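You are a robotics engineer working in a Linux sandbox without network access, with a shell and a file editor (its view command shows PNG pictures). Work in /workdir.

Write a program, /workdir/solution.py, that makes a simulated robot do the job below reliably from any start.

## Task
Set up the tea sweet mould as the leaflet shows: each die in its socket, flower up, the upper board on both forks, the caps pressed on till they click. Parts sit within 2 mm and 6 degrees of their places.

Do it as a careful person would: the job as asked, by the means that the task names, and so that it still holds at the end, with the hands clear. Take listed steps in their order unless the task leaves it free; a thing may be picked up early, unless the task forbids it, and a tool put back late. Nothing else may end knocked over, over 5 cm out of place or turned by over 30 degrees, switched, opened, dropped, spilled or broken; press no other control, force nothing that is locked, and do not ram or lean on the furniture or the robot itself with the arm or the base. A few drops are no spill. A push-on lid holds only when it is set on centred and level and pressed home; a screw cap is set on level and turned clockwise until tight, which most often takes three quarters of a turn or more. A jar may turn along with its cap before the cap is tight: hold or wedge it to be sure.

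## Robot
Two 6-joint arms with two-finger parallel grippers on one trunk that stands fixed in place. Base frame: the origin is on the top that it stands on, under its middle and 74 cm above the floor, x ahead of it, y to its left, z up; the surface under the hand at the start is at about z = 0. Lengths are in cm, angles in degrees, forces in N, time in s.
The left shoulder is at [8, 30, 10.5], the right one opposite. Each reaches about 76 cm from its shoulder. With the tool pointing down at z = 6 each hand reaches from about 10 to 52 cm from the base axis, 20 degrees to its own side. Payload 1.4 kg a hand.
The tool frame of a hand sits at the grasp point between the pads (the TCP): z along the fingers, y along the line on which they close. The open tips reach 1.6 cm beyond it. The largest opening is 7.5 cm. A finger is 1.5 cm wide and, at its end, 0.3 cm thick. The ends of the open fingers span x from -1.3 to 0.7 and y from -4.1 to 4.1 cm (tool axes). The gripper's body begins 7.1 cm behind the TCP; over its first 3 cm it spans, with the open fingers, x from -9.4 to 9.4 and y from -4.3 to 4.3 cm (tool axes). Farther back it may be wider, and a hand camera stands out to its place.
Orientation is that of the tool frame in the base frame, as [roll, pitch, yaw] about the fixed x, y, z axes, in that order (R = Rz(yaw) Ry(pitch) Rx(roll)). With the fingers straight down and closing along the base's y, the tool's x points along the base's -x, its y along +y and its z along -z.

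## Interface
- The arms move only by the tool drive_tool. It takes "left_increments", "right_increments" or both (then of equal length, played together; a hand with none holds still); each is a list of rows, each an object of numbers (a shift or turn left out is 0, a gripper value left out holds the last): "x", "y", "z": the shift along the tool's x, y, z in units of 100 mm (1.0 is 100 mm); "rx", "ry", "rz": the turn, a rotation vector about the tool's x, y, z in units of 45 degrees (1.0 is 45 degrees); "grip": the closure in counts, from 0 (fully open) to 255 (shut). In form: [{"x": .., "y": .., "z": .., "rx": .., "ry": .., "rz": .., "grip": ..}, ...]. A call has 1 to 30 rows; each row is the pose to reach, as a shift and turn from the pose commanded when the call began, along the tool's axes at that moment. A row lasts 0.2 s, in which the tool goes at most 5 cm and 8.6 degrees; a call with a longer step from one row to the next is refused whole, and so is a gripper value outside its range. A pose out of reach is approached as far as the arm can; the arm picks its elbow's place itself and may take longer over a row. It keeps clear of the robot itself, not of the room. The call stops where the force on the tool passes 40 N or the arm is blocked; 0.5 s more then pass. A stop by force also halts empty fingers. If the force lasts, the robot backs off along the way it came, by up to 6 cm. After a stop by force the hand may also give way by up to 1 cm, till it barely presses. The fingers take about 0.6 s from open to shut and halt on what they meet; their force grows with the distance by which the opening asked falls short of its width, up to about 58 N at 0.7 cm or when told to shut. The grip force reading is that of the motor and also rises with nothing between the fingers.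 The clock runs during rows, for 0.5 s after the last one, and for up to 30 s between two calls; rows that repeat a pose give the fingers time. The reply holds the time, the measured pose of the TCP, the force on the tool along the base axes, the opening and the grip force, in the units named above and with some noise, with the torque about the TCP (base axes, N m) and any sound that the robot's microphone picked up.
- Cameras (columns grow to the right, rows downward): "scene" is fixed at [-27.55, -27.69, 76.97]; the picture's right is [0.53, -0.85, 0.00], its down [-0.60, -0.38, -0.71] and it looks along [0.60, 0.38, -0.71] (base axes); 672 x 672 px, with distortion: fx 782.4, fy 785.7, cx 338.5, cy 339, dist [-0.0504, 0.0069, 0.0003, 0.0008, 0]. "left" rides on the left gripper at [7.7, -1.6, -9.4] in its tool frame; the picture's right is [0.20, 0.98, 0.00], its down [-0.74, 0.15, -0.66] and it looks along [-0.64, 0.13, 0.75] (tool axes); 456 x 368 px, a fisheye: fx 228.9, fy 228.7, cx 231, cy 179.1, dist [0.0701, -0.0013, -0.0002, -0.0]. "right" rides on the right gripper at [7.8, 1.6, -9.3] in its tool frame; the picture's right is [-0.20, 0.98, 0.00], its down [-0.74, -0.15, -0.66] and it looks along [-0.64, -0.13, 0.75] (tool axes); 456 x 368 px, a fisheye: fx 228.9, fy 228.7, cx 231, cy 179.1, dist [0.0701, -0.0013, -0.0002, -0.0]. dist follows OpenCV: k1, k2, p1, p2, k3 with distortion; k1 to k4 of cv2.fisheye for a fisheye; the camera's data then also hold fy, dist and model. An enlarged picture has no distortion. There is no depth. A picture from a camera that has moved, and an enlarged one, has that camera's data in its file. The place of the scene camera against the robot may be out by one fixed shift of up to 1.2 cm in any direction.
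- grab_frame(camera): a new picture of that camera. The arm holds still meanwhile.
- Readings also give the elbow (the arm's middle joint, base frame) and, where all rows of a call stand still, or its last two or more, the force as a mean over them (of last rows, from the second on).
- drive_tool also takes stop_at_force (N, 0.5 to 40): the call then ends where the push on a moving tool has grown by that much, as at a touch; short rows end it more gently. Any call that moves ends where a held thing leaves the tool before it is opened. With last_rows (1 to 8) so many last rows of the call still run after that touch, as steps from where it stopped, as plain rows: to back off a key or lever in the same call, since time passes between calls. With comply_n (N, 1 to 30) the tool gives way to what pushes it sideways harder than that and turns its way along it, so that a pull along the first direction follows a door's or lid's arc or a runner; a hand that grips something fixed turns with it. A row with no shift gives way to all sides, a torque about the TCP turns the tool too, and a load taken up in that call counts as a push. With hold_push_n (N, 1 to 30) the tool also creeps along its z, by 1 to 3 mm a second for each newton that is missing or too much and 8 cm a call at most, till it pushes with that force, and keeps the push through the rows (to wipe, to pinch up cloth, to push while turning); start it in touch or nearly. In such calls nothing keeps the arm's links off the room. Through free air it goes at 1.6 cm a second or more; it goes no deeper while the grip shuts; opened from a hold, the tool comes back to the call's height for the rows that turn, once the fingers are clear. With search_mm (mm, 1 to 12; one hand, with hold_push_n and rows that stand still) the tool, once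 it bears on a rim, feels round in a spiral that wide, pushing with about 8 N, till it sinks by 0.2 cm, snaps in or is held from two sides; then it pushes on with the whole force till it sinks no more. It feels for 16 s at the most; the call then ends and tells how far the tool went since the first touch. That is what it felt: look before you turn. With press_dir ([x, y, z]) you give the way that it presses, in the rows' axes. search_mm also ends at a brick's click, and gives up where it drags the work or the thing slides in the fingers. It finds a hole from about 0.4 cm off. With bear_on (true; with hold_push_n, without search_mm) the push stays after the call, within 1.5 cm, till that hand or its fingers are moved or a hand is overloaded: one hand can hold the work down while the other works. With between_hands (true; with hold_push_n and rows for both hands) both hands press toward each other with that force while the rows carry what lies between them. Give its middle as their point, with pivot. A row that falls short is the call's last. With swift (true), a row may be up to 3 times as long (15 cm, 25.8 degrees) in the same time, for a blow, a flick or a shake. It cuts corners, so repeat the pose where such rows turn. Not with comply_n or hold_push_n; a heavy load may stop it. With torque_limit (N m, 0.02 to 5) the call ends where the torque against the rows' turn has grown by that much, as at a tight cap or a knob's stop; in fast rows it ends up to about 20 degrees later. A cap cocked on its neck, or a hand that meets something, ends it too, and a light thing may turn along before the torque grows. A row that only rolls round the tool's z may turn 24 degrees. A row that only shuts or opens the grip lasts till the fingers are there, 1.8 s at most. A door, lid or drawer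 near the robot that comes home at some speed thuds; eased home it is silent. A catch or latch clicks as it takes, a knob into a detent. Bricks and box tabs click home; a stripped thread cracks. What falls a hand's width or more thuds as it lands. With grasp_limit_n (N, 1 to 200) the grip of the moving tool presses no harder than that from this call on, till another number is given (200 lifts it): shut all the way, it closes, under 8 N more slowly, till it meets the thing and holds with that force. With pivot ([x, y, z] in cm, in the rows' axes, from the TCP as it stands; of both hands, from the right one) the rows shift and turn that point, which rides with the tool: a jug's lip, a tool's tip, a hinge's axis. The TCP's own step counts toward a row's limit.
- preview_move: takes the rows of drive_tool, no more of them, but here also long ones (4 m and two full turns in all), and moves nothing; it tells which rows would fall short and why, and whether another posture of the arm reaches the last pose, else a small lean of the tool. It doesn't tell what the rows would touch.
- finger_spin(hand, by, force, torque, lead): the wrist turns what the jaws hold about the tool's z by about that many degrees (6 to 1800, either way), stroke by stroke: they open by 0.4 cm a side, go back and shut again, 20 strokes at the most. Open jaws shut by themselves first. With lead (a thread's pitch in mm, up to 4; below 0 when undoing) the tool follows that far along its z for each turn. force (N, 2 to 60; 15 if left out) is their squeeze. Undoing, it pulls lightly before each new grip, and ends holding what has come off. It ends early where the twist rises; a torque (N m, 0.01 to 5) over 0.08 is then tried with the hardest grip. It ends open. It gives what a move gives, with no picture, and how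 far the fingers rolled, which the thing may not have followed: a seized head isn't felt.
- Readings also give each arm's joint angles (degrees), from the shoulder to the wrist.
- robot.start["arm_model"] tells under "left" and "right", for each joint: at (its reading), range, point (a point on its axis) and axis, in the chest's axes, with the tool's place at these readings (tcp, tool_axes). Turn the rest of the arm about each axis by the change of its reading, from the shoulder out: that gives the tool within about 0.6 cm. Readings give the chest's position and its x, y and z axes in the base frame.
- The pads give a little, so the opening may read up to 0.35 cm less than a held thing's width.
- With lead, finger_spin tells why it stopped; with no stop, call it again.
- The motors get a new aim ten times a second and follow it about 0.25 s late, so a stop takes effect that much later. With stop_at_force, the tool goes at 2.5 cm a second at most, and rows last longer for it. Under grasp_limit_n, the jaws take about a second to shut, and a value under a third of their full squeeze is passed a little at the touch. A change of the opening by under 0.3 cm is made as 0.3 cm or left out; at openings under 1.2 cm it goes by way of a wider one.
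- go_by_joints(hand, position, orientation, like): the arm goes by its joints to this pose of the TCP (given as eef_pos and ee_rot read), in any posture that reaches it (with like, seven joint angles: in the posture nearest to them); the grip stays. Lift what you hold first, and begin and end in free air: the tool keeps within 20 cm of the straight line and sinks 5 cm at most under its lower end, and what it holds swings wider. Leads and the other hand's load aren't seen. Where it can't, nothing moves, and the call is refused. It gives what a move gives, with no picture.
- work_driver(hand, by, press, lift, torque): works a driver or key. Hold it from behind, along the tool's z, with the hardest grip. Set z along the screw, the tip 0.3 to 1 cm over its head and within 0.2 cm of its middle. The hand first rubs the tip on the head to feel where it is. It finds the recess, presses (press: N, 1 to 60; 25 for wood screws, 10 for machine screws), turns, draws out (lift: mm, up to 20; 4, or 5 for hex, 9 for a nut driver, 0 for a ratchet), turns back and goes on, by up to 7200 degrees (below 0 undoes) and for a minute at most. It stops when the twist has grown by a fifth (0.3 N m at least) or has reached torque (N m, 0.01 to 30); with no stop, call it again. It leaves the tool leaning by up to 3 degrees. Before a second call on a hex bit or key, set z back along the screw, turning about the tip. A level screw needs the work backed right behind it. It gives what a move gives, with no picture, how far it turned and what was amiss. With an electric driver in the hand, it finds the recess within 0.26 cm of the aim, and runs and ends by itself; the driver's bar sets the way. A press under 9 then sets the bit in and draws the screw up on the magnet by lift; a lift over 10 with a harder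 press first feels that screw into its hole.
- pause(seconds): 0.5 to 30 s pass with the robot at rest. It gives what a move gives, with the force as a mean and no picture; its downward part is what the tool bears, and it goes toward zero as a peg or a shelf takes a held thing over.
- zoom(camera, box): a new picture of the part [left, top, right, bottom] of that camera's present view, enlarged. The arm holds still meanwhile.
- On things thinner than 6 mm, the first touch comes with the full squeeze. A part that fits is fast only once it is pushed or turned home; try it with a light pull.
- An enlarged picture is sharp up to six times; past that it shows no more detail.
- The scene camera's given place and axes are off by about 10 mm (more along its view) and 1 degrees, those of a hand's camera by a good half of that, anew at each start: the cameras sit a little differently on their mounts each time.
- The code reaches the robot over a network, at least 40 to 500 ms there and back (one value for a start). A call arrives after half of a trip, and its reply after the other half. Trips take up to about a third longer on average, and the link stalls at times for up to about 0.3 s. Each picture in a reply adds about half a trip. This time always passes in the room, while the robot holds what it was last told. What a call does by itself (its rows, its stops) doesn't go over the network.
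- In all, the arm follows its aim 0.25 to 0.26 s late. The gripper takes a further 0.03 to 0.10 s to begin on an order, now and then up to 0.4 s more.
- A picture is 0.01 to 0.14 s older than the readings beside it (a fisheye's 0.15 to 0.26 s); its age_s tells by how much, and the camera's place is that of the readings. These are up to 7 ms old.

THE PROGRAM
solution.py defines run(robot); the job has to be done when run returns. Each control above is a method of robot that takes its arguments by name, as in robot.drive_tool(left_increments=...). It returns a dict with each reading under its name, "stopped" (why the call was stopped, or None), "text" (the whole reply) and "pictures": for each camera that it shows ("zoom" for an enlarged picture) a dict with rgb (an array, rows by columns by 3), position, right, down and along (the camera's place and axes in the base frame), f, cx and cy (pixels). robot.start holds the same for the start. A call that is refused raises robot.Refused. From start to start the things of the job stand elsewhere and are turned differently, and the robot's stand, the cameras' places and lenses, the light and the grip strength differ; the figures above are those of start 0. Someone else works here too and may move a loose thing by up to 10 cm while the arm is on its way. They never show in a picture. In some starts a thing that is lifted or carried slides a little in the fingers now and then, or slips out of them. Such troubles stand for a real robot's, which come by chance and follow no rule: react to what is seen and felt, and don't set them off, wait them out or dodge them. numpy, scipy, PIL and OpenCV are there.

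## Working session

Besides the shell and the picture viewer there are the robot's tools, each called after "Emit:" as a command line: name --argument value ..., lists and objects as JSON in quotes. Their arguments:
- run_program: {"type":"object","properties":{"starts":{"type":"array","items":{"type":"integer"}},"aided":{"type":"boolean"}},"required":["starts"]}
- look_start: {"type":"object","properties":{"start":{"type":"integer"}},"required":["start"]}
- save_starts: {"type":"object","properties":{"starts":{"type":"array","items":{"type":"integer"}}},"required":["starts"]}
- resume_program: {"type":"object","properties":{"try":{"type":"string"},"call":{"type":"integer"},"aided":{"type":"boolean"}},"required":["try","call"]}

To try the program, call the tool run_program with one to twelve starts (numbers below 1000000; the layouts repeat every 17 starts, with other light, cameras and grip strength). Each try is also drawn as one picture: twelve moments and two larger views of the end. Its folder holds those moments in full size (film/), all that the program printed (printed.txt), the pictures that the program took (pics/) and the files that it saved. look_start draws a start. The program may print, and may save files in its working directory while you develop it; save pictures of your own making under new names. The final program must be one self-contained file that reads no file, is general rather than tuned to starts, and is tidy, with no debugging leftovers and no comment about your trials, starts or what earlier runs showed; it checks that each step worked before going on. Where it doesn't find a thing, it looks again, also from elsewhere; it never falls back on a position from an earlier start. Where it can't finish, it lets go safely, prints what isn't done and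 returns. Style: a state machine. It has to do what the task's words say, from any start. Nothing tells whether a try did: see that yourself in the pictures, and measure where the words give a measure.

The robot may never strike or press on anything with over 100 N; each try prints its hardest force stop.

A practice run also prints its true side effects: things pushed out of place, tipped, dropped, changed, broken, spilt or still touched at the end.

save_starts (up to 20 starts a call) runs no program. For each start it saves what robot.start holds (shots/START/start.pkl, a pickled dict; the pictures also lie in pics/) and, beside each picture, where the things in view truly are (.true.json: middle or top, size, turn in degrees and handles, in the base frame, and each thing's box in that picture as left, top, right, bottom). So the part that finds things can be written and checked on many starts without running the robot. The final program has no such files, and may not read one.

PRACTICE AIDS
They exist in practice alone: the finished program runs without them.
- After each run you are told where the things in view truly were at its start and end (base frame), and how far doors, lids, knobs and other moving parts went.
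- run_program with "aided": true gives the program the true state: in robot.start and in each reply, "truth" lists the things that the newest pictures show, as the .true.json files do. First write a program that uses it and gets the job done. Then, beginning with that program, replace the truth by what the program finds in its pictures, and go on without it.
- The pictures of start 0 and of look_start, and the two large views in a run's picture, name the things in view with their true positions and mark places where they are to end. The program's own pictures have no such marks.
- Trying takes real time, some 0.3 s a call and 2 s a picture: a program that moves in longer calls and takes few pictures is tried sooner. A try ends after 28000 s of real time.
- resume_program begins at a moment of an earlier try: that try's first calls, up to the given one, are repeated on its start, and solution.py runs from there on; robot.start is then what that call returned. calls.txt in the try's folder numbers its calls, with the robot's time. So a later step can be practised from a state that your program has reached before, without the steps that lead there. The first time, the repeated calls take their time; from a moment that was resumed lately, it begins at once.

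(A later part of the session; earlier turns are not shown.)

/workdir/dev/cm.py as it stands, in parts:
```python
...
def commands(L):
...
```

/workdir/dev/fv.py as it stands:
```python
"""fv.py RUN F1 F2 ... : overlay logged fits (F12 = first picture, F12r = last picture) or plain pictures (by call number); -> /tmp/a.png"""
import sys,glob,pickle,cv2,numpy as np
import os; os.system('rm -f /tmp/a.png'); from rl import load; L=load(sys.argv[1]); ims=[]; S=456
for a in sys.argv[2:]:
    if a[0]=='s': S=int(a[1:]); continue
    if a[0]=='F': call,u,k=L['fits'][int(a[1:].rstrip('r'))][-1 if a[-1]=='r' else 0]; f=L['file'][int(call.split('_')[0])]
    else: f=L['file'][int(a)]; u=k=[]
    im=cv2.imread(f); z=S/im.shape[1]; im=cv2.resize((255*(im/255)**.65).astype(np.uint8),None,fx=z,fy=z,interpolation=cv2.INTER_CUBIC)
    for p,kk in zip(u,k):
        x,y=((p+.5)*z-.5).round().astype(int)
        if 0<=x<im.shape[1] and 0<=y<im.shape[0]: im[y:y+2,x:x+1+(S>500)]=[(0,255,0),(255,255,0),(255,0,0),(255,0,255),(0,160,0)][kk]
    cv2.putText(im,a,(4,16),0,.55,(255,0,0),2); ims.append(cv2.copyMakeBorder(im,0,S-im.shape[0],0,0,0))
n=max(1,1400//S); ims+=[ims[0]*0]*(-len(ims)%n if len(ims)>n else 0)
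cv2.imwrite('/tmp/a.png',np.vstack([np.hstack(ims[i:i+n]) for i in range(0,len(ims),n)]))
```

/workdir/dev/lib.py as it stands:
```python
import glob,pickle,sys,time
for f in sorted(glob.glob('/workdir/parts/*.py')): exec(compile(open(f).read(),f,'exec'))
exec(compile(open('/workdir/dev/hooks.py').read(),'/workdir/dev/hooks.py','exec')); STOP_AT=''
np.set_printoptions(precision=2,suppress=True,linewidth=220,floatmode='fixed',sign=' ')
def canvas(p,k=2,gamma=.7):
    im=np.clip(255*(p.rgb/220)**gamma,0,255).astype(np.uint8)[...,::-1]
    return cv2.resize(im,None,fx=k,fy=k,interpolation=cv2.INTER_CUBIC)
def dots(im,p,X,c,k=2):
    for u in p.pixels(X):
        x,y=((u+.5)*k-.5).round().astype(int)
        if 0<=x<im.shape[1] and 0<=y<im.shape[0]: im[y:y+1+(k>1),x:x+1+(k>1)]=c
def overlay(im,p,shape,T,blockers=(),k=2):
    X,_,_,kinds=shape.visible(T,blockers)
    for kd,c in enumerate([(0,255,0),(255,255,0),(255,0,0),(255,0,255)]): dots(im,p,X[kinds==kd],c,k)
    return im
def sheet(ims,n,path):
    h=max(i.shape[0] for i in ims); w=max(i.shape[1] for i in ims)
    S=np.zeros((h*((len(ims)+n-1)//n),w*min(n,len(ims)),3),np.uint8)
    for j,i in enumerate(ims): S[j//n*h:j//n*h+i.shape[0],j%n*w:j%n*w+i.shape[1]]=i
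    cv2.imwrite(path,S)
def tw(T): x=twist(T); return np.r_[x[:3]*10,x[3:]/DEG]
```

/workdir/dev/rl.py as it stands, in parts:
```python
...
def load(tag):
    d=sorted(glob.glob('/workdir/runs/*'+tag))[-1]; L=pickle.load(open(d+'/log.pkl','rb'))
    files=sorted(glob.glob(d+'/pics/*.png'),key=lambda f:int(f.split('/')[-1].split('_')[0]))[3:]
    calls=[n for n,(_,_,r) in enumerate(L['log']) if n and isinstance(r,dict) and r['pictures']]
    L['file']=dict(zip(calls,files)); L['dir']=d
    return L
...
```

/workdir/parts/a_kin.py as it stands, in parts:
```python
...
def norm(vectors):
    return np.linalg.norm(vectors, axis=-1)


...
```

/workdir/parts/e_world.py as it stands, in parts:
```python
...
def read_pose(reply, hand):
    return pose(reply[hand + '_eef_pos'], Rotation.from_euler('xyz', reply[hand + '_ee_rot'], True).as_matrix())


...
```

```bash
cd /workdir/dev && python - <<'E'
import pickle
L=pickle.load(open('/workdir/runs/018_start31/log.pkl','rb'))
for n in (471,473,474,476,477):
    nm,k,r=L['log'][n]
    print(n,nm,r['text'][:900].replace('\n',' | '))
    print('   last row',k['right_increments'][-1])
E
```

```text
471 drive_tool time: 659.9 | left_eef_pos: [16.06, 47.38, 22.95] | left_ee_rot: [179.8, 23.8, -120.0] | left_contact_force: [0.2, 1.2, 1.1] | left_moment: [-0.01, -0.01, -0.03] | left_finger_gap: 7.5 | left_grasp_force: 0.0 | left_joint angles: [-59.8, -22.1, 0.0, 98.2, 80.1, 90.2, 0.2] | left_elbow: [2.01, 23.1, 34.98] | right_eef_pos: [27.11, -10.28, 9.29] | right_ee_rot: [174.1, 62.1, -152.8] | right_contact_force: [3.6, 2.7, 7.1] | right_moment: [-0.04, -0.19, 0.0] | right_finger_gap: 2.42 | right_grasp_force: 52.8 | right_joint angles: [49.4, -38.2, 0.0, 157.6, -0.7, 103.7, 10.5] | right_elbow: [-3.3, -40.9, 31.2] | right hand out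 of reach, approached as far as the arm can: row 7 (row 7: the arm would meet the robot's body; short by 0.4 cm and 1.0 degrees) | right joints allow a turn about the tool's z of: [110.0, -140.0] | chest position: [0.0, -0.02, 10.5] | chest axes: [[1.0, 0.0, 0.0001], [0.0, 1.0, 0.0], [-0.0001, 0.0, 1.0]]
   last row {'x': -1.0658141036401502e-15, 'y': -3.552713678800501e-16, 'z': -1.7763568394002506e-16, 'rx': 8.09980911068515e-17, 'ry': -3.315838909807595e-16, 'rz': 4.3096140819187195e-17}
473 drive_tool time: 663.7 | left_eef_pos: [16.06, 47.38, 22.95] | left_ee_rot: [179.8, 23.8, -120.1] | left_contact_force: [1.8, 1.8, 1.1] | left_mean force: [0.62, 0.45, 1.16] | left_moment: [-0.01, -0.04, 0.01] | left_finger_gap: 7.5 | left_grasp_force: 0.1 | left_joint angles: [-59.8, -22.1, 0.0, 98.2, 80.1, 90.2, 0.2] | left_elbow: [2.01, 23.1, 34.98] | right_eef_pos: [27.01, -10.58, 9.06] | right_ee_rot: [174.6, 61.5, -152.9] | right_contact_force: [0.5, 0.3, 10.3] | right_mean force: [1.03, 0.56, 9.58] | right_moment: [-0.04, -0.08, 0.05] | right_finger_gap: 3.35 | right_grasp_force: 0.0 | right_joint angles: [49.3, -38.6, 0.0, 157.6, 0.3, 104.0, 10.7] | right_elbow: [-3.41, -41.01, 31.12] | right joints allow a turn about the tool's z of: [110.0, -140.0] | chest position: [0.0, -0.02, 10.5] | chest axes: [[1.0, 0.0, 0.0001], [0.0, 1.0, 0.0], [-0.0001, 0.0, 1.0]]
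   last row {'x': 0.0, 'y': 3.552713678800501e-16, 'z': 0.0, 'rx': -5.567633905187919e-17, 'ry': 2.5458385291874754e-17, 'rz': 6.258467245618374e-18, 'grip': 142}
474 drive_tool time: 666.0 | left_eef_pos: [16.06, 47.38, 22.95] | left_ee_rot: [179.8, 23.8, -120.0] | left_contact_force: [0.5, 0.4, 0.3] | left_moment: [0.0, -0.03, -0.04] | left_finger_gap: 7.5 | left_grasp_force: 0.0 | left_joint angles: [-59.8, -22.1, 0.0, 98.2, 80.1, 90.2, 0.2] | left_elbow: [2.01, 23.1, 34.98] | right_eef_pos: [26.26, -11.71, 9.54] | right_ee_rot: [177.5, 55.6, -150.7] | right_contact_force: [0.0, 0.1, 6.6] | right_moment: [0.11, 0.0, -0.02] | right_finger_gap: 3.35 | right_grasp_force: 0.1 | right_joint angles: [48.4, -39.0, 0.0, 152.3, 12.1, 103.3, 11.0] | right_elbow: [-3.71, -40.9, 30.99] | right joints allow a turn about the tool's z of: [110.0, -140.0] | chest position: [0.0, -0.02, 10.5] | chest axes: [[1.0, 0.0, 0.0001], [0.0, 1.0, 0.0], [-0.0001, 0.0, 1.0]]
   last row {'x': -0.26345419658709124, 'y': -0.01074728994041294, 'z': -0.16144017824750242, 'rx': 0.009219886894086593, 'ry': 0.0057430695704646815, 'rz': 0.0005513408978156627}
476 drive_tool time: 669.7 | left_eef_pos: [16.06, 47.38, 22.95] | left_ee_rot: [179.8, 23.8, -120.0] | left_contact_force: [0.3, 0.6, 1.0] | left_moment: [0.0, -0.03, -0.01] | left_finger_gap: 7.5 | left_grasp_force: 0.1 | left_joint angles: [-59.8, -22.1, 0.0, 98.2, 80.1, 90.2, 0.2] | left_elbow: [2.01, 23.1, 34.98] | right_eef_pos: [25.6, -12.75, 9.66] | right_ee_rot: [-179.6, 48.4, -148.5] | right_contact_force: [-1.0, 0.1, 6.6] | right_moment: [0.12, 0.03, -0.07] | right_finger_gap: 3.93 | right_grasp_force: 0.1 | right_joint angles: [47.3, -36.4, 0.0, 146.5, 22.6, 102.2, 10.6] | right_elbow: [-3.29, -40.0, 31.81] | right joints allow a turn about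 the tool's z of: [110.0, -140.0] | chest position: [0.0, -0.02, 10.5] | chest axes: [[1.0, 0.0, 0.0001], [0.0, 1.0, 0.0], [-0.0001, 0.0, 1.0]]
   last row {'x': 0.01541782306147894, 'y': -0.06208858523685627, 'z': -0.13084200095549764, 'rx': 0.020927405418524454, 'ry': 0.1349367821965658, 'rz': -0.019533226402711865}
477 drive_tool time: 671.9 | left_eef_pos: [16.06, 47.38, 22.95] | left_ee_rot: [179.8, 23.8, -120.0] | left_contact_force: [0.4, 0.0, 1.1] | left_moment: [0.01, 0.0, 0.01] | left_finger_gap: 7.5 | left_grasp_force: 0.0 | left_joint angles: [-59.8, -22.1, 0.0, 98.2, 80.1, 90.2, 0.2] | left_elbow: [2.01, 23.1, 34.98] | right_eef_pos: [22.86, -15.93, 6.98] | right_ee_rot: [-174.6, 32.5, -144.8] | right_contact_force: [-0.4, -0.3, -0.4] | right_moment: [-0.02, -0.02, -0.07] | right_finger_gap: 3.93 | right_grasp_force: 0.1 | right_joint angles: [46.5, -31.4, 0.0, 142.9, 37.5, 101.3, 9.7] | right_elbow: [-2.1, -38.48, 33.0] | right joints allow a turn about the tool's z of: [120.0, -140.0] | chest position: [0.0, -0.02, 10.5] | chest axes: [[1.0, 0.0, 0.0], [0.0, 1.0, 0.0], [0.0, 0.0, 1.0]]
   last row {'x': 0.05239203165209823, 'y': -0.04502965725587025, 'z': -0.10131730924407227, 'rx': 0.026076001170241524, 'ry': 0.1585617632324685, 'rz': -0.022814935114109935}
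```

```bash
cd /workdir/dev && python - <<'E'
from cm import *
import re
np.set_printoptions(precision=1)
for d in sorted(glob.glob('/workdir/runs/01[2-8]*')):
    try: L=pickle.load(open(d+'/log.pkl','rb'))
    except Exception: continue
    for n,h,R,rep,bad in commands(L):
        if bad:
            T=read_pose(rep,h); ds=[norm(r[:3,3]-T[:3,3]) for r in R]
            k=[ (a,b) for a,b in rep.items() if 'out of reach' in a]
            print(d[-12:],n,len(R)-1,'nearest row',int(np.argmin(ds)),'%.2f'%min(ds),rep['stopped'] and rep['stopped'][:110],k and k[0][1][:150])
E
```

```text
s/014_start1 770 22 nearest row 13 1.80 stopped in row 16 (left hand): the arm was blocked; the commanded pose is now the measured one []
s/014_start1 845 20 nearest row 10 3.73 stopped in row 14 (left hand): the arm was blocked (forearm on something outside); the commanded pose is now t []
s/014_start1 932 20 nearest row 10 2.82 stopped in row 14 (left hand): the force on the tool passed its limit at 45 N (the readings are from after the []
s/014_start1 994 17 nearest row 11 4.15 stopped in row 17 (left hand): the arm was blocked (forearm on something outside); the commanded pose is now t []
s/014_start1 1054 14 nearest row 8 0.64 stopped in row 10 (left hand): the arm was blocked; the commanded pose is now the measured one []
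s/014_start1 1130 22 nearest row 9 4.87 stopped in row 14 (left hand): the arm was blocked (forearm on something outside); the commanded pose is now t []
s/014_start1 1183 14 nearest row 8 0.20 stopped in row 10 (left hand): the force on the tool passed its limit at 40 N (the readings are from after the []
s/015_start1 61 23 nearest row 15 3.83 stopped in row 23 (left hand): the arm was blocked (forearm on something outside); the commanded pose is now t []
s/015_start1 62 24 nearest row 1 0.46 stopped in row 4 (left hand): the arm was blocked (forearm on something outside); the commanded pose is now th []
s/015_start1 63 24 nearest row 2 2.21 stopped in row 7 (left hand): the arm was blocked; the commanded pose is now the measured one []
s/015_start1 64 22 nearest row 1 0.33 stopped in row 4 (left hand): the arm was blocked; the commanded pose is now the measured one []
s/015_start1 65 24 nearest row 0 1.17 stopped in row 4 (left hand): the arm was blocked; the commanded pose is now the measured one []
s/015_start1 66 17 nearest row 1 0.39 stopped in row 3 (left hand): the arm was blocked; the commanded pose is now the measured one []
s/015_start1 67 24 nearest row 1 0.24 stopped in row 3 (left hand): the arm was blocked; the commanded pose is now the measured one []
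/015_start12 177 7 nearest row 4 0.17 None row 5 (row 5: the arm would meet the robot's body; short by 0.6 cm and 0.0 degrees)
/015_start12 460 7 nearest row 4 0.30 None row 6 (row 6: the arm would meet the other arm; short by 0.5 cm and 0.0 degrees)
s/015_start4 196 8 nearest row 2 0.32 None row 4 (row 4: the arm would meet the robot's body; short by 0.9 cm and 0.0 degrees)
s/015_start4 219 8 nearest row 3 0.19 None row 4 (row 4: the arm would meet the robot's body; short by 0.8 cm and 0.0 degrees)
s/015_start4 240 4 nearest row 1 0.03 None row 2 (row 2: the arm would meet the robot's body; short by 0.4 cm and 0.0 degrees)
s/015_start4 260 4 nearest row 1 0.07 None row 2 (row 2: the arm would meet the robot's body; short by 0.3 cm and 0.0 degrees)
s/015_start4 280 4 nearest row 1 0.10 None row 2 (row 2: the arm would meet the robot's body; short by 0.3 cm and 0.0 degrees)
s/015_start4 302 4 nearest row 1 0.05 None row 2 (row 2: the arm would meet the robot's body; short by 0.4 cm and 0.0 degrees)
s/015_start4 325 4 nearest row 1 0.13 None row 3 (row 3: the arm would meet the robot's body; short by 0.6 cm and 0.0 degrees)
s/015_start4 345 4 nearest row 1 0.08 None row 3 (row 3: the arm would meet the robot's body; short by 0.6 cm and 0.0 degrees)
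s/015_start4 367 8 nearest row 2 0.12 None row 3 (row 3: the arm would meet the robot's body; short by 0.4 cm and 0.0 degrees)
s/015_start4 391 8 nearest row 2 0.25 None row 4 (row 4: the arm would meet the robot's body; short by 1.0 cm and 0.0 degrees)
s/015_start4 411 4 nearest row 1 0.09 None row 3 (row 3: the arm would meet the robot's body; short by 0.5 cm and 0.0 degrees)
s/015_start4 426 20 nearest row 16 0.48 None row 17 (row 17: the arm would meet the other arm; short by 1.1 cm and 1.0 degrees)
s/015_start4 429 7 nearest row 0 0.05 None row 1 (row 1: the arm would meet the other arm; short by 0.4 cm and 0.0 degrees)
/018_start15 252 18 nearest row 0 0.27 stopped in row 1 (right hand): the held thing left the tool; the commanded pose is now the measured one []
/018_start19 402 16 nearest row 3 0.70 stopped in row 4 (right hand): the held thing left the tool; the commanded pose is now the measured one []
/018_start31 471 17 nearest row 0 0.36 None row 7 (row 7: the arm would meet the robot's body; short by 0.4 cm and 1.0 degrees)
s/018_start4 195 8 nearest row 2 0.19 None row 3 (row 3: the arm would meet the robot's body; short by 0.4 cm and 0.0 degrees)
s/018_start4 221 4 nearest row 1 0.09 None row 2 (row 2: the arm would meet the robot's body; short by 0.4 cm and 0.0 degrees)
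s/018_start4 246 4 nearest row 1 0.09 None row 2 (row 2: the arm would meet the robot's body; short by 0.4 cm and 0.0 degrees)
```

```bash
cd /workdir && ./n 32 | grep -E 'PLAN|INSERTED|WIGGLED|PRESSED|JUDGED|SETBACK|GONE|MOVED|REPLY' | cut -c1-170
```

```text
46 77s PLAN square die right 0.83 square die 15.01
79 123s INSERTED square die [0.1 -0.3 0.9 0.1 0.2 -0.0]
83 128s JUDGED square die True 0.32 [0.2 -0.2 1.0 -0.2 0.0 -0.0]
83 128s PLAN hexagonal die right 1.12 hexagonal die 15.00
116 172s INSERTED hexagonal die [-0.3 -0.4 4.2 0.2 -0.1 -0.2]
119 179s WIGGLED hexagonal die [-0.2 -0.6 0.9 0.2 0.0 -0.5]
123 184s JUDGED hexagonal die True 0.32 [-0.1 -0.5 0.9 0.2 0.0 -0.5]
123 184s PLAN diamond die right 3.23 diamond die 19.99
154 222s INSERTED diamond die [-0.7 -0.1 8.1 0.3 -0.1 -0.0]
157 228s WIGGLED diamond die [-0.5 -0.8 0.8 -0.2 0.3 0.1]
161 233s JUDGED diamond die True 0.26 [-0.7 -0.8 0.8 -0.0 0.2 0.1]
161 233s PLAN oval die right 3.66 oval die 25.00
166 240s SETBACK the oval die is not where it was
169 247s PLAN oval die right 2.11 oval die 25.01
202 292s INSERTED oval die [-0.5 -0.2 0.4 0.1 -0.1 -0.2]
206 297s JUDGED oval die True 0.15 [-0.5 -0.2 0.3 0.1 0.1 -0.3]
206 297s PLAN round die right 12.93 round die 30.00
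233 342s INSERTED round die [0.2 -0.1 0.8 0.1 -0.2 -0.1]
237 348s JUDGED round die True 0.26 [-0.3 -0.4 0.7 0.2 0.6 -0.0]
237 348s PLAN fork 1 right 1.80 fork by the round die 10.01
279 409s INSERTED fork by the round die [-0.1 -0.5 -0.5 0.0 -0.2 -0.3]
283 415s JUDGED fork by the round die True 0.10 [0.1 -0.3 -0.2 -0.0 -0.1 -0.0]
283 415s PLAN fork 2 right 6.61 fork by the diamond die 30.00
317 466s   MOVED lower board 6.23
338 494s   MOVED lower board 5.63
357 523s SETBACK the fork by the diamond die doesn't go in
373 553s JUDGED round die True 0.19 [-0.2 -0.6 0.1 0.1 0.1 0.1]
374 553s JUDGED square die True 0.12 [0.0 -0.4 0.1 -0.1 0.0 -0.0]
375 553s JUDGED oval die True 0.17 [-0.5 -0.3 0.1 0.1 0.1 -0.0]
376 553s JUDGED fork by the round die True 0.32 [0.5 -0.3 -0.1 -0.0 -0.1 0.1]
380 559s JUDGED oval die True 0.24 [-0.7 -0.5 0.1 0.1 0.1 0.2]
381 559s JUDGED hexagonal die True 0.17 [-0.4 -0.5 0.1 0.1 0.0 -0.3]
382 559s JUDGED diamond die True 0.17 [-0.5 -0.5 0.1 -0.0 0.1 0.2]
382 559s PLAN fork 2 right 5.93 fork by the diamond die 35.00
402 594s SETBACK a pose is out of reach
418 624s JUDGED round die True 0.20 [-0.2 -0.6 0.1 0.1 0.1 0.1]
419 624s JUDGED square die True 0.13 [0.0 -0.4 0.1 -0.1 0.0 -0.1]
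420 624s JUDGED oval die True 0.17 [-0.5 -0.5 0.1 0.1 0.1 0.1]
421 624s JUDGED fork by the round die True 0.37 [0.5 -0.4 -0.1 -0.0 -0.1 0.2]
425 630s JUDGED oval die True 0.29 [-0.9 -0.6 0.1 0.1 0.1 0.2]
426 630s JUDGED hexagonal die True 0.19 [-0.5 -0.6 0.1 0.1 0.0 -0.1]
427 630s JUDGED diamond die True 0.16 [-0.4 -0.5 0.1 -0.0 0.1 0.3]
427 630s PLAN fork 2 right 6.55 fork by the diamond die 35.01
446 664s SETBACK a pose is out of reach
461 692s JUDGED round die True 0.17 [-0.3 -0.5 0.1 0.1 0.1 0.0]
462 692s JUDGED square die True 0.15 [-0.1 -0.5 0.1 -0.1 0.0 -0.0]
463 692s JUDGED oval die True 0.16 [-0.5 -0.5 0.1 0.1 0.1 0.0]
464 692s JUDGED fork by the round die True 0.42 [0.6 -0.4 -0.1 -0.0 -0.1 0.1]
468 698s JUDGED oval die True 0.26 [-0.8 -0.4 0.1 0.1 0.0 0.1]
469 698s JUDGED hexagonal die True 0.15 [-0.4 -0.4 0.1 0.1 0.0 -0.2]
470 698s JUDGED diamond die True 0.15 [-0.4 -0.5 0.1 -0.0 0.1 0.3]
470 698s PLAN fork 2 right 13.45 table 0.01
496 740s PLAN fork 2 right 6.66 fork by the diamond die 30.00
549 816s   MOVED lower board 6.79
554 824s SETBACK the fork by the diamond die doesn't go in
570 852s JUDGED round die True 0.13 [-0.4 -0.3 0.1 0.1 0.1 0.0]
571 852s JUDGED square die True 0.13 [-0.1 -0.4 0.1 -0.1 0.0 -0.1]
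572 852s JUDGED oval die True 0.17 [-0.5 -0.4 0.1 0.1 0.0 -0.1]
573 852s JUDGED fork by the round die True 0.41 [0.6 -0.5 -0.1 -0.0 -0.1 -0.1]
577 857s JUDGED oval die True 0.23 [-0.7 -0.4 0.1 0.1 0.0 0.3]
578 857s JUDGED hexagonal die True 0.18 [-0.5 -0.4 0.1 0.1 0.0 -0.1]
579 857s JUDGED diamond die True 0.16 [-0.4 -0.5 0.1 -0.0 0.1 0.1]
579 857s PLAN fork 2 right 7.36 fork by the diamond die 35.02
626 924s   MOVED lower board 7.48
626 924s   MOVED fork 2 5.33
645 945s   MOVED lower board 4.95
645 945s INSERTED fork by the diamond die [1.8 -1.7 4.5 0.9 -0.3 -1.1]
648 952s WIGGLED fork by the diamond die [1.8 -1.2 4.2 1.3 -0.4 -1.0]
669 974s INSERTED fork by the diamond die [-0.2 -1.1 4.5 -0.0 -0.0 -0.3]
672 981s WIGGLED fork by the diamond die [-0.4 -1.2 0.8 -0.0 0.2 -0.3]
676 986s JUDGED fork by the diamond die True 0.33 [-0.2 -1.0 0.8 0.2 -0.0 -0.9]
680 991s JUDGED round die True 0.10 [-0.3 -0.0 0.1 0.1 0.1 0.1]
681 991s JUDGED square die True 0.06 [-0.0 -0.2 0.1 -0.1 0.0 -0.1]
682 991s JUDGED oval die True 0.12 [-0.4 -0.2 0.1 0.1 0.0 0.1]
683 991s JUDGED fork by the round die True 0.32 [0.5 -0.3 -0.1 -0.0 -0.1 -0.3]
686 998s JUDGED oval die None 0.12 [-0.4 -0.2 0.1 0.1 0.0 0.1]
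687 998s JUDGED hexagonal die True 0.14 [-0.4 -0.4 0.1 0.1 0.0 -0.2]
688 998s JUDGED diamond die True 0.20 [-0.4 -0.6 0.1 -0.0 0.1 -0.0]
689 998s JUDGED fork by the diamond die True 0.13 [-0.1 -0.4 0.1 0.1 -0.0 -1.4]
689 998s PLAN upper board right 2.20 upper board 20.04
746 1070s   MOVED upper board 8.86
746 1070s INSERTED upper board [-0.6 -0.7 26.9 2.7 -0.0 0.0]
749 1076s WIGGLED upper board [-0.2 -0.3 27.0 2.6 0.0 0.0]
783 1116s SETBACK the upper board doesn't go in
799 1150s SETBACK the lower board has moved
806 1164s JUDGED round die True 0.09 [-0.3 0.2 0.1 0.1 0.1 0.1]
807 1164s JUDGED square die True 0.04 [0.1 0.0 0.1 -0.1 0.0 -0.1]
808 1164s JUDGED oval die True 0.05 [-0.1 0.0 0.1 0.1 0.0 0.1]
809 1164s JUDGED fork by the round die True 0.26 [0.4 -0.1 -0.1 -0.0 -0.1 -0.3]
813 1172s JUDGED oval die True 0.15 [-0.4 -0.0 0.1 0.1 0.0 0.1]
814 1172s JUDGED hexagonal die True 0.11 [-0.3 -0.1 0.1 0.1 0.0 -0.1]
815 1172s JUDGED diamond die True 0.14 [-0.4 -0.3 0.1 -0.0 0.1 -0.1]
816 1172s JUDGED fork by the diamond die True 0.16 [-0.2 -0.0 0.1 0.1 -0.0 -1.0]
816 1172s PLAN upper board right 6.41 upper board 20.01
879 1254s   MOVED upper board 8.17
879 1254s INSERTED upper board [-0.7 -0.1 26.4 2.7 0.1 -0.2]
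882 1261s WIGGLED upper board [-0.2 -0.4 26.5 2.6 -0.0 -0.2]
926 1312s   MOVED upper board 9.09
926 1312s INSERTED upper board [-1.5 0.4 26.8 2.6 0.2 -0.1]
929 1319s WIGGLED upper board [-0.2 -0.1 26.7 2.3 -0.0 -0.2]
943 1336s SETBACK the upper board doesn't go in
961 1372s JUDGED round die True 0.08 [-0.0 0.2 0.1 0.0 0.1 0.1]
962 1372s JUDGED square die True 0.12 [0.4 0.1 0.1 -0.1 0.0 -0.1]
963 1372s JUDGED oval die True 0.04 [0.0 0.1 0.1 0.0 0.0 0.1]
964 1372s JUDGED fork by the round die True 0.26 [0.4 -0.2 -0.1 -0.0 -0.1 -0.2]
968 1378s JUDGED oval die True 0.03 [-0.1 -0.0 0.1 0.0 0.0 -0.1]
969 1378s JUDGED hexagonal die True 0.04 [-0.1 -0.1 0.1 0.1 0.0 -0.1]
970 1378s JUDGED diamond die True 0.16 [-0.2 -0.5 0.1 -0.0 0.1 -0.1]
971 1378s JUDGED fork by the diamond die True 0.10 [-0.1 -0.2 0.1 0.1 -0.0 -1.2]
971 1378s PLAN upper board right 7.44 upper board 40.02
995 1419s   MOVED upper board 91.68
1007 1437s   MOVED upper board 5.36
1019 1451s   MOVED upper board 10.82
1025 1458s   MOVED upper board 8.39
1031 1465s   MOVED upper board 8.02
1038 1473s INSERTED upper board [4.6 1.6 8.9 0.6 -1.1 -0.5]
1041 1480s WIGGLED upper board [5.1 2.1 6.9 0.8 -1.5 -0.6]
1060 1502s INSERTED upper board [9.2 2.5 14.6 1.7 -3.3 -0.5]
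1063 1508s WIGGLED upper board [8.0 3.1 9.6 0.7 -2.6 -0.1]
1078 1526s INSERTED upper board [8.8 2.3 13.8 1.1 -2.5 -0.3]
1081 1533s WIGGLED upper board [6.1 0.8 7.2 0.1 -1.2 0.0]
1100 1554s INSERTED upper board [8.8 1.0 15.9 1.7 -3.3 -0.8]
1103 1561s WIGGLED upper board [7.5 0.3 9.3 0.4 -2.3 -0.4]
1104 1564s SETBACK the upper board doesn't go in
1123 1610s   MOVED lower board 6.67
1124 1610s JUDGED round die True 0.07 [-0.0 0.2 0.1 0.0 0.1 0.1]
1125 1610s JUDGED square die True 0.13 [0.4 0.1 0.1 -0.1 0.0 -0.1]
1126 1610s JUDGED oval die True 0.08 [0.2 0.1 0.1 0.0 0.0 0.0]
1127 1610s JUDGED fork by the round die True 0.20 [0.3 -0.2 -0.1 -0.0 -0.1 -0.1]
1131 1617s JUDGED oval die True 0.07 [0.2 0.0 0.1 0.0 0.0 -0.1]
1132 1617s JUDGED hexagonal die True 0.06 [0.2 -0.1 0.1 0.1 0.0 -0.1]
1133 1617s JUDGED diamond die True 0.10 [-0.1 -0.3 0.1 -0.0 0.1 0.1]
1134 1617s JUDGED fork by the diamond die True 0.27 [0.4 -0.1 0.1 0.1 -0.0 -0.4]
1134 1617s PLAN upper board right 1.34 upper board 10.13
1140 1631s SETBACK the upper board is not where it was
1144 1642s PLAN upper board right 8.25 upper board 40.02
1159 1660s   MOVED upper board 7.34
1173 1684s   MOVED upper board 40.74
1272 1808s INSERTED upper board [-3.9 3.4 21.0 1.8 0.9 1.7]
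1275 1815s WIGGLED upper board [-5.8 2.8 18.1 2.2 1.7 1.4]
1276 1817s SETBACK the upper board doesn't go in
1284 1838s   MOVED upper board 7.62
1294 1856s   MOVED lower board 15.04
1295 1856s JUDGED round die True 0.15 [0.2 0.5 0.1 0.0 0.1 0.1]
1296 1856s JUDGED square die True 0.16 [0.5 0.2 0.1 -0.1 0.0 -0.1]
1297 1856s JUDGED oval die True 0.19 [0.6 0.2 0.1 0.0 0.0 0.1]
1298 1856s JUDGED fork by the round die True 0.17 [0.2 -0.2 -0.1 -0.0 -0.1 -0.1]
1303 1867s JUDGED oval die True 0.04 [0.1 -0.0 0.1 0.0 0.0 0.1]
1304 1867s JUDGED hexagonal die True 0.04 [0.1 -0.1 0.1 0.1 0.0 -0.0]
1305 1867s JUDGED diamond die True 0.05 [0.1 -0.1 0.1 -0.0 0.1 0.1]
1306 1867s JUDGED fork by the diamond die True 0.13 [0.2 -0.2 0.1 0.1 -0.0 -0.3]
1306 1867s PLAN upper board left 7.71 table 0.10
1336 1929s PLAN upper board right 1.15 upper board 10.00
1405 2027s INSERTED upper board [0.0 1.8 0.5 0.7 -0.1 0.4]
1409 2032s JUDGED upper board True 0.61 [-0.0 1.8 0.5 0.7 -0.1 0.4]
1413 2041s JUDGED upper board True 0.10 [0.0 0.3 0.1 0.1 -0.1 0.2]
1414 2041s JUDGED fork by the round die True 0.29 [0.4 -0.0 -0.1 -0.0 -0.1 0.3]
1418 2049s JUDGED upper board True 0.08 [-0.2 0.2 0.1 0.0 -0.1 0.0]
1419 2049s JUDGED fork by the diamond die True 0.27 [0.4 0.0 0.1 0.1 -0.0 -0.1]
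1419 2049s PLAN cap 1 right 1.48 cap by the round die 10.00
1456 2100s INSERTED cap by the round die [-0.1 -0.5 1.5 -0.3 -0.1 -0.1]
1457 2105s REPLY {'heard': 'snap'}
1457 2105s PRESSED 14 snap
1461 2109s JUDGED cap by the round die True 0.10 [0.1 -0.3 0.3 0.2 -0.1 -0.2]
1461 2109s PLAN cap 2 right 4.02 cap by the diamond die 30.00
1496 2158s INSERTED cap by the diamond die [0.4 0.4 3.0 0.3 -0.1 0.0]
1499 2164s WIGGLED cap by the diamond die [0.8 0.6 1.9 0.4 -0.5 0.3]
1500 2170s REPLY {'heard': 'snap'}
1500 2170s PRESSED 14 snap
1504 2174s JUDGED cap by the diamond die True 0.25 [0.3 0.6 0.8 0.1 -0.2 0.5]
1508 2183s JUDGED upper board True 0.08 [-0.0 0.1 0.1 0.0 -0.1 0.0]
1509 2183s JUDGED fork by the round die True 0.60 [0.8 -0.2 -0.1 -0.0 -0.1 0.4]
1510 2183s JUDGED cap by the round die True 0.11 [0.3 -0.3 0.1 0.1 -0.1 -0.2]
1513 2188s JUDGED upper board True 0.08 [-0.1 0.1 0.1 0.0 -0.1 -0.1]
1514 2188s JUDGED fork by the diamond die True 0.06 [0.1 -0.1 0.1 0.1 -0.0 -0.4]
1515 2188s JUDGED cap by the diamond die True 0.17 [0.3 0.5 0.1 0.1 -0.1 0.6]
```

```bash
cd /workdir && ./n 32 | awk '$1>=296 && $1<=340' | grep -v 'track' | cut -c1-150; cd dev; python cm.py start32 right 300 330
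```

```text
296 435s gap 6.08 6.20
299 438s in hand [-1.8 -0.3 -1.3 0.3 -0.4 0.4]
299 438s STATE carry
299 438s travel right 3 [2.9 41.4 47.5 57.4 -16.7 -34.9]
303 447s STATE insert
304 450s   nudge 0.06 [-0.2 0.4 -0.4 -0.1 0.0 0.2]
306 450s align 0.28 [-1.7 -2.1 0.1 -0.0 0.4 0.1]
307 452s   nudge 0.08 [-0.7 0.0 0.5 0.1 0.3 0.1]
309 452s align 0.07 [-0.6 -0.4 0.2 0.1 0.2 0.0]
310 457s   nudge 1.08 [-0.2 -4.0 32.0 1.7 -1.2 -0.3]
311 460s   nudge 0.91 [0.9 -2.1 27.9 2.0 -1.3 -0.5]
313 463s   nudge 0.35 [-2.1 2.6 0.6 0.4 0.3 0.2]
314 465s   nudge 0.09 [0.3 -0.7 1.3 -0.2 -0.1 -0.0]
315 466s   nudge 0.04 [0.1 -0.4 -0.6 -0.1 0.2 0.0]
317 466s   first lower board right F161 q0.87 p0.82 e168 s30 [0.5 -0.3 -0.1 0.1 -0.0 1.4]
317 466s   MOVED lower board 6.23
317 466s align 0.49 [-0.6 -4.0 -0.3 -0.1 0.5 -1.5]
318 469s   nudge 0.26 [2.5 -0.4 0.2 0.1 -0.3 -0.1]
319 470s   nudge 0.09 [-0.4 -0.4 -1.5 -0.1 0.4 -0.4]
320 472s   nudge 0.10 [0.3 -0.6 -2.0 -0.3 -0.3 0.2]
321 473s   nudge 0.17 [-1.2 0.9 1.0 0.2 0.3 0.3]
323 473s align 0.30 [-2.9 0.1 1.3 0.2 0.5 0.3]
324 476s   nudge 0.34 [2.4 2.2 2.4 0.5 -0.3 -0.1]
325 477s   nudge 0.19 [0.5 -1.6 -1.3 -0.2 -0.3 -0.2]
326 478s   nudge 0.15 [-0.8 0.0 4.1 0.1 -0.1 0.1]
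327 480s   nudge 0.11 [-0.7 -0.1 -2.3 -0.3 0.2 0.1]
329 480s align 0.09 [-0.4 -0.3 -2.3 -0.2 0.6 0.2]
330 484s   nudge 1.12 [-0.8 -4.8 31.9 1.7 -0.9 -0.7]
331 487s   nudge 0.92 [0.7 -2.0 28.4 2.1 -1.1 -0.4]
333 490s   nudge 0.13 [0.2 0.5 -3.9 -0.1 0.1 -0.0]
334 492s   nudge 0.09 [0.1 0.9 1.1 -0.0 0.1 0.0]
335 493s   nudge 0.15 [-0.3 -0.5 -4.4 -0.4 0.3 0.1]
336 494s   nudge 0.14 [-0.5 -0.7 3.6 0.1 -0.0 -0.2]
338 494s   first lower board right F168 q0.88 p0.83 e171 s29 [0.8 -0.1 0.1 0.4 -0.1 1.3]
338 494s   MOVED lower board 5.63
338 494s align 0.51 [-1.3 -3.9 3.4 -0.2 0.2 -1.4]
339 497s   nudge 0.13 [0.7 -0.2 3.0 0.3 -0.2 -0.3]
340 499s   nudge 0.09 [-0.2 0.6 -1.4 0.2 0.2 0.2]
300 24 q [  2.1  35.3  54.1  53.7 -11.0 -13.5] lead [-0.1  0.3 -0.3  0.3 -0.5 -0.6] p [ 58.5 -25.9  16.6] dp [ 0.0 -0.0 -0.1] F [ 1 -1  0] 
301 10 q [  3.0  41.3  47.6  57.3 -16.4 -34.8] lead [ 0.0  0.4 -0.5  0.3 -0.5 -0.3] p [ 60.0 -24.9  14.8] dp [ 0.0  0.2 -0.1] F [-3 -1 -1] 
304 6 q [  3.0  45.6  42.7  58.0 -16.5 -35.4] lead [ 0.0  0.0  0.2 -0.2 -0.5 -0.3] p [ 61.3 -24.8  13.7] dp [ 0.0  0.2 -0.1] F [-3  0  0] 
307 3 q [  3.1  46.3  41.3  58.5 -16.5 -35.3] lead [ 0.1 -0.2  0.7 -0.6  0.3  0.2] p [ 61.5 -24.7  13.7] dp [ 0.0  0.0 -0.1] F [ 3 -1  0] 
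310 13 q [  3.1  39.6  57.3  47.0 -16.2 -34.8] lead [ 0.5  2.4  2.4 -3.3  0.5  0.1] p [ 60.9 -24.8  12.3] dp [ 0.4  0.4 -3.2] F [-1 -2  9] 
311 10 q [  3.1  39.7  58.2  45.6 -16.3 -34.5] lead [ 0.8  5.4  2.5 -4.2  0.6 -0.5] p [ 61.1 -24.7  11.9] dp [ 0.5  0.6 -5.9] F [-6 -3 15] 
312 5 q [  3.4  40.9  51.7  51.1 -15.8 -34.6] lead [-0.2 -0.1  0.3 -0.3 -0.2 -0.0] p [ 61.1 -24.6  13.8] dp [ 0.0 -0.1 -0.1] F [-3  0 -2] 
313 5 q [  3.0  46.4  41.3  58.2 -16.7 -35.0] lead [-0.4 -0.1  0.4 -0.1 -0.2 -0.4] p [ 61.7 -24.7  13.8] dp [-0.0 -0.4 -0.1] F [-3  0 -1] 
314 3 q [  2.8  46.5  40.7  58.9 -16.1 -35.3] lead [-0.4 -0.3  1.2 -0.6  0.1 -0.3] p [ 61.6 -25.1  13.8] dp [-0.0 -0.4 -0.3] F [ 6 -1  1] 
315 3 q [  2.8  46.5  41.1  58.6 -16.4 -35.2] lead [-0.3 -1.0  1.8 -1.2 -0.3  0.2] p [ 61.6 -25.1  13.7] dp [-0.0 -0.2  0.1] F [ 1  0  0] 
318 4 q [  3.0  48.1  38.3  59.7 -16.6 -36.7] lead [-0.0 -0.4  1.1 -0.6 -0.4 -0.1] p [ 62.1 -24.8  13.7] dp [-0.1  0.1 -0.2] F [ 4 -1  0] 
319 3 q [  3.2  48.1  38.6  59.8 -16.8 -36.2] lead [ 0.0 -0.5  1.0 -0.4 -0.2 -0.1] p [ 61.9 -24.6  13.5] dp [-0.1  0.1 -0.0] F [ 5 -1  1] 
320 3 q [  3.3  48.0  38.8  59.6 -16.3 -36.9] lead [-0.0 -0.6  0.3 -0.2 -0.0 -0.2] p [ 61.9 -24.6  13.5] dp [-0.0 -0.0  0.4] F [ 3  0  0] 
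321 3 q [  3.0  48.2  37.8  60.3 -17.1 -36.7] lead [-0.1 -0.5  0.8 -0.5 -0.1  0.4] p [ 61.9 -24.7  13.8] dp [-0.0 -0.1  0.1] F [-2  1 -1] 
324 3 q [  2.9  49.1  36.2  60.3 -16.6 -36.5] lead [-0.1 -1.0  2.1 -1.1  0.5  0.3] p [ 62.4 -24.9  13.9] dp [-0.1 -0.2 -0.1] F [-3  0  0] 
325 3 q [  3.2  47.8  39.2  59.1 -16.1 -36.6] lead [ 0.1 -0.8  0.6 -0.2  0.1 -0.3] p [ 62.0 -24.8  13.6] dp [-0.1 -0.0  0.4] F [ 2  0  0] 
326 3 q [  3.3  48.7  36.4  61.0 -16.5 -36.7] lead [ 0.0 -0.3  1.2 -0.6 -0.3 -0.2] p [ 62.0 -24.6  14.1] dp [-0.1  0.1 -0.2] F [-4  0 -2] 
327 3 q [  3.1  48.9  37.3  60.3 -16.5 -36.7] lead [-0.1 -1.3  2.0 -1.3  0.2  0.1] p [ 62.1 -24.8  13.4] dp [-0.1 -0.1  0.2] F [-1  0  0] 
330 12 q [  3.3  40.6  55.8  47.5 -16.2 -35.7] lead [ 0.4  2.0  2.9 -3.6  0.5 -0.2] p [ 61.3 -24.6  12.2] dp [ 0.4  0.2 -3.0] F [ 0 -2 10] 
```

```bash
cd /workdir && ./n 32 | awk '$1>=700 && $1<=783' | cut -c1-150; cat dev/mv.py; ls runs/018_start32/pics | wc -l
```

```text
700 1015s grasp error [1.0 -0.0 -0.5 -0.0 0.2 -0.7]
701 1017s gap 5.56 5.60
704 1020s track upper board right 0.25 F315 q0.98 p0.00 e111 s28 [0.4 -0.4 0.0 -0.2 -0.1 -0.1]
704 1020s in hand [-1.1 -0.5 0.2 0.4 -0.4 0.6]
704 1020s STATE carry
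704 1020s travel right 3 [26.9 32.1 59.6 68.5 19.5 64.5]
707 1024s track upper board right 1.11 F316 q0.99 p0.00 e102 s38 [0.3 0.1 0.1 -0.1 -0.1 0.1]
707 1024s STATE insert
708 1027s   nudge 0.27 [-1.1 0.3 -2.7 -0.6 0.7 0.5]
709 1028s   nudge 0.11 [-0.7 -0.7 0.1 0.1 -0.1 -0.1]
710 1030s   nudge 0.10 [-0.4 -0.1 1.3 0.2 -0.2 0.3]
711 1031s   nudge 0.14 [-0.2 1.2 1.2 0.2 -0.0 -0.0]
713 1031s track upper board right 0.44 F317 q0.99 p0.00 e102 s38 [0.1 0.0 0.0 0.0 -0.0 0.0]
713 1031s align 0.13 [-0.1 1.3 1.2 0.3 -0.0 -0.0]
714 1033s   nudge 0.03 [0.0 -0.1 -0.6 -0.1 -0.1 0.0]
716 1033s track upper board right 0.22 F318 q0.99 p0.00 e102 s38 [0.0 0.0 -0.0 0.0 -0.0 0.0]
716 1033s align 0.03 [0.0 -0.1 -0.6 -0.1 -0.1 0.0]
717 1036s   nudge 0.25 [0.5 0.8 6.3 0.3 -0.1 0.2]
718 1037s   nudge 0.21 [0.2 0.1 5.5 1.0 -0.4 0.0]
720 1040s   nudge 0.29 [-1.5 -1.1 -3.9 -0.5 0.4 -0.3]
721 1042s   nudge 0.15 [-0.5 -0.8 0.2 -0.4 0.0 0.2]
722 1043s   nudge 0.21 [-1.1 1.5 -0.7 0.4 0.4 0.1]
723 1045s   nudge 0.07 [0.5 -0.4 0.5 -0.0 -0.1 0.0]
725 1045s track upper board right 0.72 F319 q0.99 p0.00 e102 s38 [0.0 0.0 -0.0 0.0 0.0 0.1]
725 1045s align 0.08 [0.5 -0.4 0.5 -0.0 -0.1 0.1]
726 1047s   nudge 0.32 [0.9 -0.8 6.7 0.5 -0.5 -0.3]
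727 1049s   nudge 0.19 [0.2 0.4 4.8 0.5 -0.4 0.1]
728 1050s   nudge 0.19 [-0.2 0.7 4.4 0.6 -0.3 0.1]
729 1052s   nudge 0.18 [0.1 0.9 3.7 0.5 -0.3 0.1]
731 1052s track upper board right 0.77 F320 q0.99 p0.00 e102 s38 [0.0 0.0 0.0 0.0 -0.0 0.1]
731 1052s align 0.19 [0.1 0.9 3.7 0.5 -0.3 0.1]
732 1054s   nudge 0.15 [0.4 0.8 3.5 0.4 -0.2 -0.0]
733 1056s   nudge 0.19 [1.0 0.9 3.2 0.5 -0.1 0.1]
734 1057s   nudge 0.14 [0.4 0.7 3.2 0.5 -0.2 -0.0]
735 1058s   nudge 0.15 [0.5 0.9 2.6 0.5 -0.2 0.1]
737 1058s track upper board right 0.59 F321 q0.99 p0.00 e102 s38 [-0.0 0.0 0.0 0.1 0.0 0.1]
737 1058s align 0.16 [0.5 0.9 2.6 0.5 -0.2 0.1]
738 1061s   nudge 0.14 [0.3 0.9 2.6 0.4 -0.2 -0.0]
739 1062s   nudge 0.15 [-0.1 0.8 2.7 0.5 -0.2 0.1]
740 1064s   nudge 0.12 [-0.1 0.7 2.6 0.4 -0.2 -0.0]
741 1065s   nudge 0.13 [-0.2 0.7 2.9 0.5 -0.2 0.0]
743 1065s track upper board right 0.76 F322 q0.99 p0.00 e102 s39 [0.0 0.0 0.0 0.0 0.1 0.1]
743 1065s align 0.14 [-0.2 0.7 2.9 0.5 -0.1 0.0]
746 1070s   first upper board right F323 q0.99 p0.00 e102 s39 [-0.4 -0.0 0.1 0.0 1.3 0.1]
746 1070s   MOVED upper board 8.86
746 1070s track upper board right 0.23 F324 q0.99 p0.00 e102 s39 [-0.4 0.0 0.2 0.0 1.3 0.1]
746 1070s INSERTED upper board [-0.6 -0.7 26.9 2.7 -0.0 0.0]
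749 1076s track upper board right 0.21 F325 q0.99 p0.00 e102 s39 [-0.0 0.0 0.1 0.0 0.0 0.0]
749 1076s WIGGLED upper board [-0.2 -0.3 27.0 2.6 0.0 0.0]
751 1080s   nudge 0.21 [-0.3 1.0 -5.2 0.2 0.3 0.0]
752 1081s   nudge 0.19 [-0.3 1.1 0.5 -0.2 0.3 -0.2]
753 1083s   nudge 0.09 [0.5 0.1 -1.4 -0.4 -0.0 0.2]
754 1084s   nudge 0.14 [-0.8 -0.9 -0.7 -0.1 0.1 0.1]
756 1084s track upper board right 2.03 F326 q0.99 p0.00 e102 s39 [0.0 0.0 0.0 0.1 -0.3 0.0]
756 1084s align 0.15 [-0.8 -0.9 -0.7 -0.1 -0.0 0.1]
757 1086s   nudge 0.07 [-0.5 -0.0 1.0 0.0 0.1 -0.1]
759 1086s track upper board right 1.09 F327 q0.99 p0.00 e102 s39 [0.0 0.0 -0.0 0.1 -0.2 0.0]
759 1086s align 0.07 [-0.5 -0.0 1.0 0.0 -0.0 -0.1]
760 1089s   nudge 0.36 [-0.7 1.2 6.6 1.2 -0.3 0.4]
761 1090s   nudge 0.32 [0.4 1.9 5.0 0.7 -0.3 0.2]
763 1094s   nudge 0.09 [-0.0 -0.3 -1.0 -0.4 0.1 0.2]
764 1095s   nudge 0.21 [-0.9 0.9 -1.9 -0.0 0.4 -0.3]
765 1096s   nudge 0.18 [-0.4 -0.7 -2.1 -0.3 0.1 0.3]
766 1098s   nudge 0.14 [-0.3 -0.9 0.8 -0.0 -0.1 0.1]
768 1098s track upper board right 0.60 F328 q0.99 p0.00 e102 s39 [0.0 0.0 -0.0 0.0 -0.1 0.0]
768 1098s align 0.14 [-0.3 -0.9 0.8 -0.0 -0.1 0.2]
769 1100s   nudge 0.11 [0.0 0.9 1.3 0.2 0.1 -0.0]
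770 1101s   nudge 0.10 [0.1 -0.3 -2.5 -0.1 -0.0 -0.1]
771 1103s   nudge 0.09 [0.1 -0.2 2.7 0.1 -0.1 0.0]
772 1104s   nudge 0.14 [-0.5 0.4 -3.4 -0.0 0.2 0.0]
774 1104s track upper board right 0.36 F329 q0.99 p0.00 e103 s39 [0.0 -0.0 -0.0 0.0 -0.0 0.0]
774 1104s align 0.14 [-0.5 0.4 -3.4 -0.0 0.2 0.0]
775 1106s   nudge 0.16 [1.0 1.0 0.8 0.0 -0.1 -0.1]
776 1108s   nudge 0.18 [-0.4 -0.7 -0.6 -0.1 0.1 -0.4]
777 1109s   nudge 0.12 [-0.6 -0.9 -0.8 -0.3 0.2 0.0]
778 1110s   nudge 0.08 [-0.6 -0.2 0.8 0.3 -0.3 0.0]
780 1110s track upper board right 0.22 F330 q0.99 p0.00 e102 s39 [0.0 0.0 -0.0 0.0 -0.0 0.0]
780 1110s align 0.08 [-0.6 -0.2 0.8 0.3 -0.3 0.0]
781 1113s   nudge 0.22 [-0.5 -0.2 5.9 0.5 -0.3 0.2]
782 1115s   nudge 0.19 [-0.4 0.1 5.4 0.5 -0.2 0.0]
783 1116s SETBACK the upper board doesn't go in
783 1116s STATE recover
"""mv.py [sSIZE] run:F12 run:F13r run:CALL ... overlays from several runs"""
import sys,subprocess,cv2,numpy as np,os
S=[a for a in sys.argv[1:] if ':' not in a] or ['s456']; ims=[]
for a in sys.argv[1:]:
    if ':' in a:
        r,f=a.split(':'); subprocess.run(['python','fv.py',r if 'start' in r else 'start'+r,S[0],f],check=True); ims.append(cv2.imread('/tmp/a.png')); os.remove('/tmp/a.png')
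n=max(1,1400//int(S[0][1:])); ims+=[ims[0]*0]*(-len(ims)%n if len(ims)>n else 0)
cv2.imwrite('/tmp/a.png',np.vstack([np.hstack(ims[i:i+n]) for i in range(0,len(ims),n)]))
1344
```

```bash
cd /workdir/dev && cat fv.py && python mv.py s460 32:F319 32:724 32:F161 32:F160 32:308 32:F324
```

```text
"""fv.py RUN F1 F2 ... : overlay logged fits (F12 = first picture, F12r = last picture) or plain pictures (by call number); -> /tmp/a.png"""
import sys,glob,pickle,cv2,numpy as np
import os; os.system('rm -f /tmp/a.png'); from rl import load; L=load(sys.argv[1]); ims=[]; S=456
for a in sys.argv[2:]:
    if a[0]=='s': S=int(a[1:]); continue
    if a[0]=='F': call,u,k=L['fits'][int(a[1:].rstrip('r'))][-1 if a[-1]=='r' else 0]; f=L['file'][int(call.split('_')[0])]
    else: f=L['file'][int(a)]; u=k=[]
    im=cv2.imread(f); z=S/im.shape[1]; im=cv2.resize((255*(im/255)**.65).astype(np.uint8),None,fx=z,fy=z,interpolation=cv2.INTER_CUBIC)
    for p,kk in zip(u,k):
        x,y=((p+.5)*z-.5).round().astype(int)
        if 0<=x<im.shape[1] and 0<=y<im.shape[0]: im[y:y+2,x:x+1+(S>500)]=[(0,255,0),(255,255,0),(255,0,0),(255,0,255),(0,160,0)][kk]
    cv2.putText(im,a,(4,16),0,.55,(255,0,0),2); ims.append(cv2.copyMakeBorder(im,0,S-im.shape[0],0,0,0))
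n=max(1,1400//S); ims+=[ims[0]*0]*(-len(ims)%n if len(ims)>n else 0)
cv2.imwrite('/tmp/a.png',np.vstack([np.hstack(ims[i:i+n]) for i in range(0,len(ims),n)]))
```

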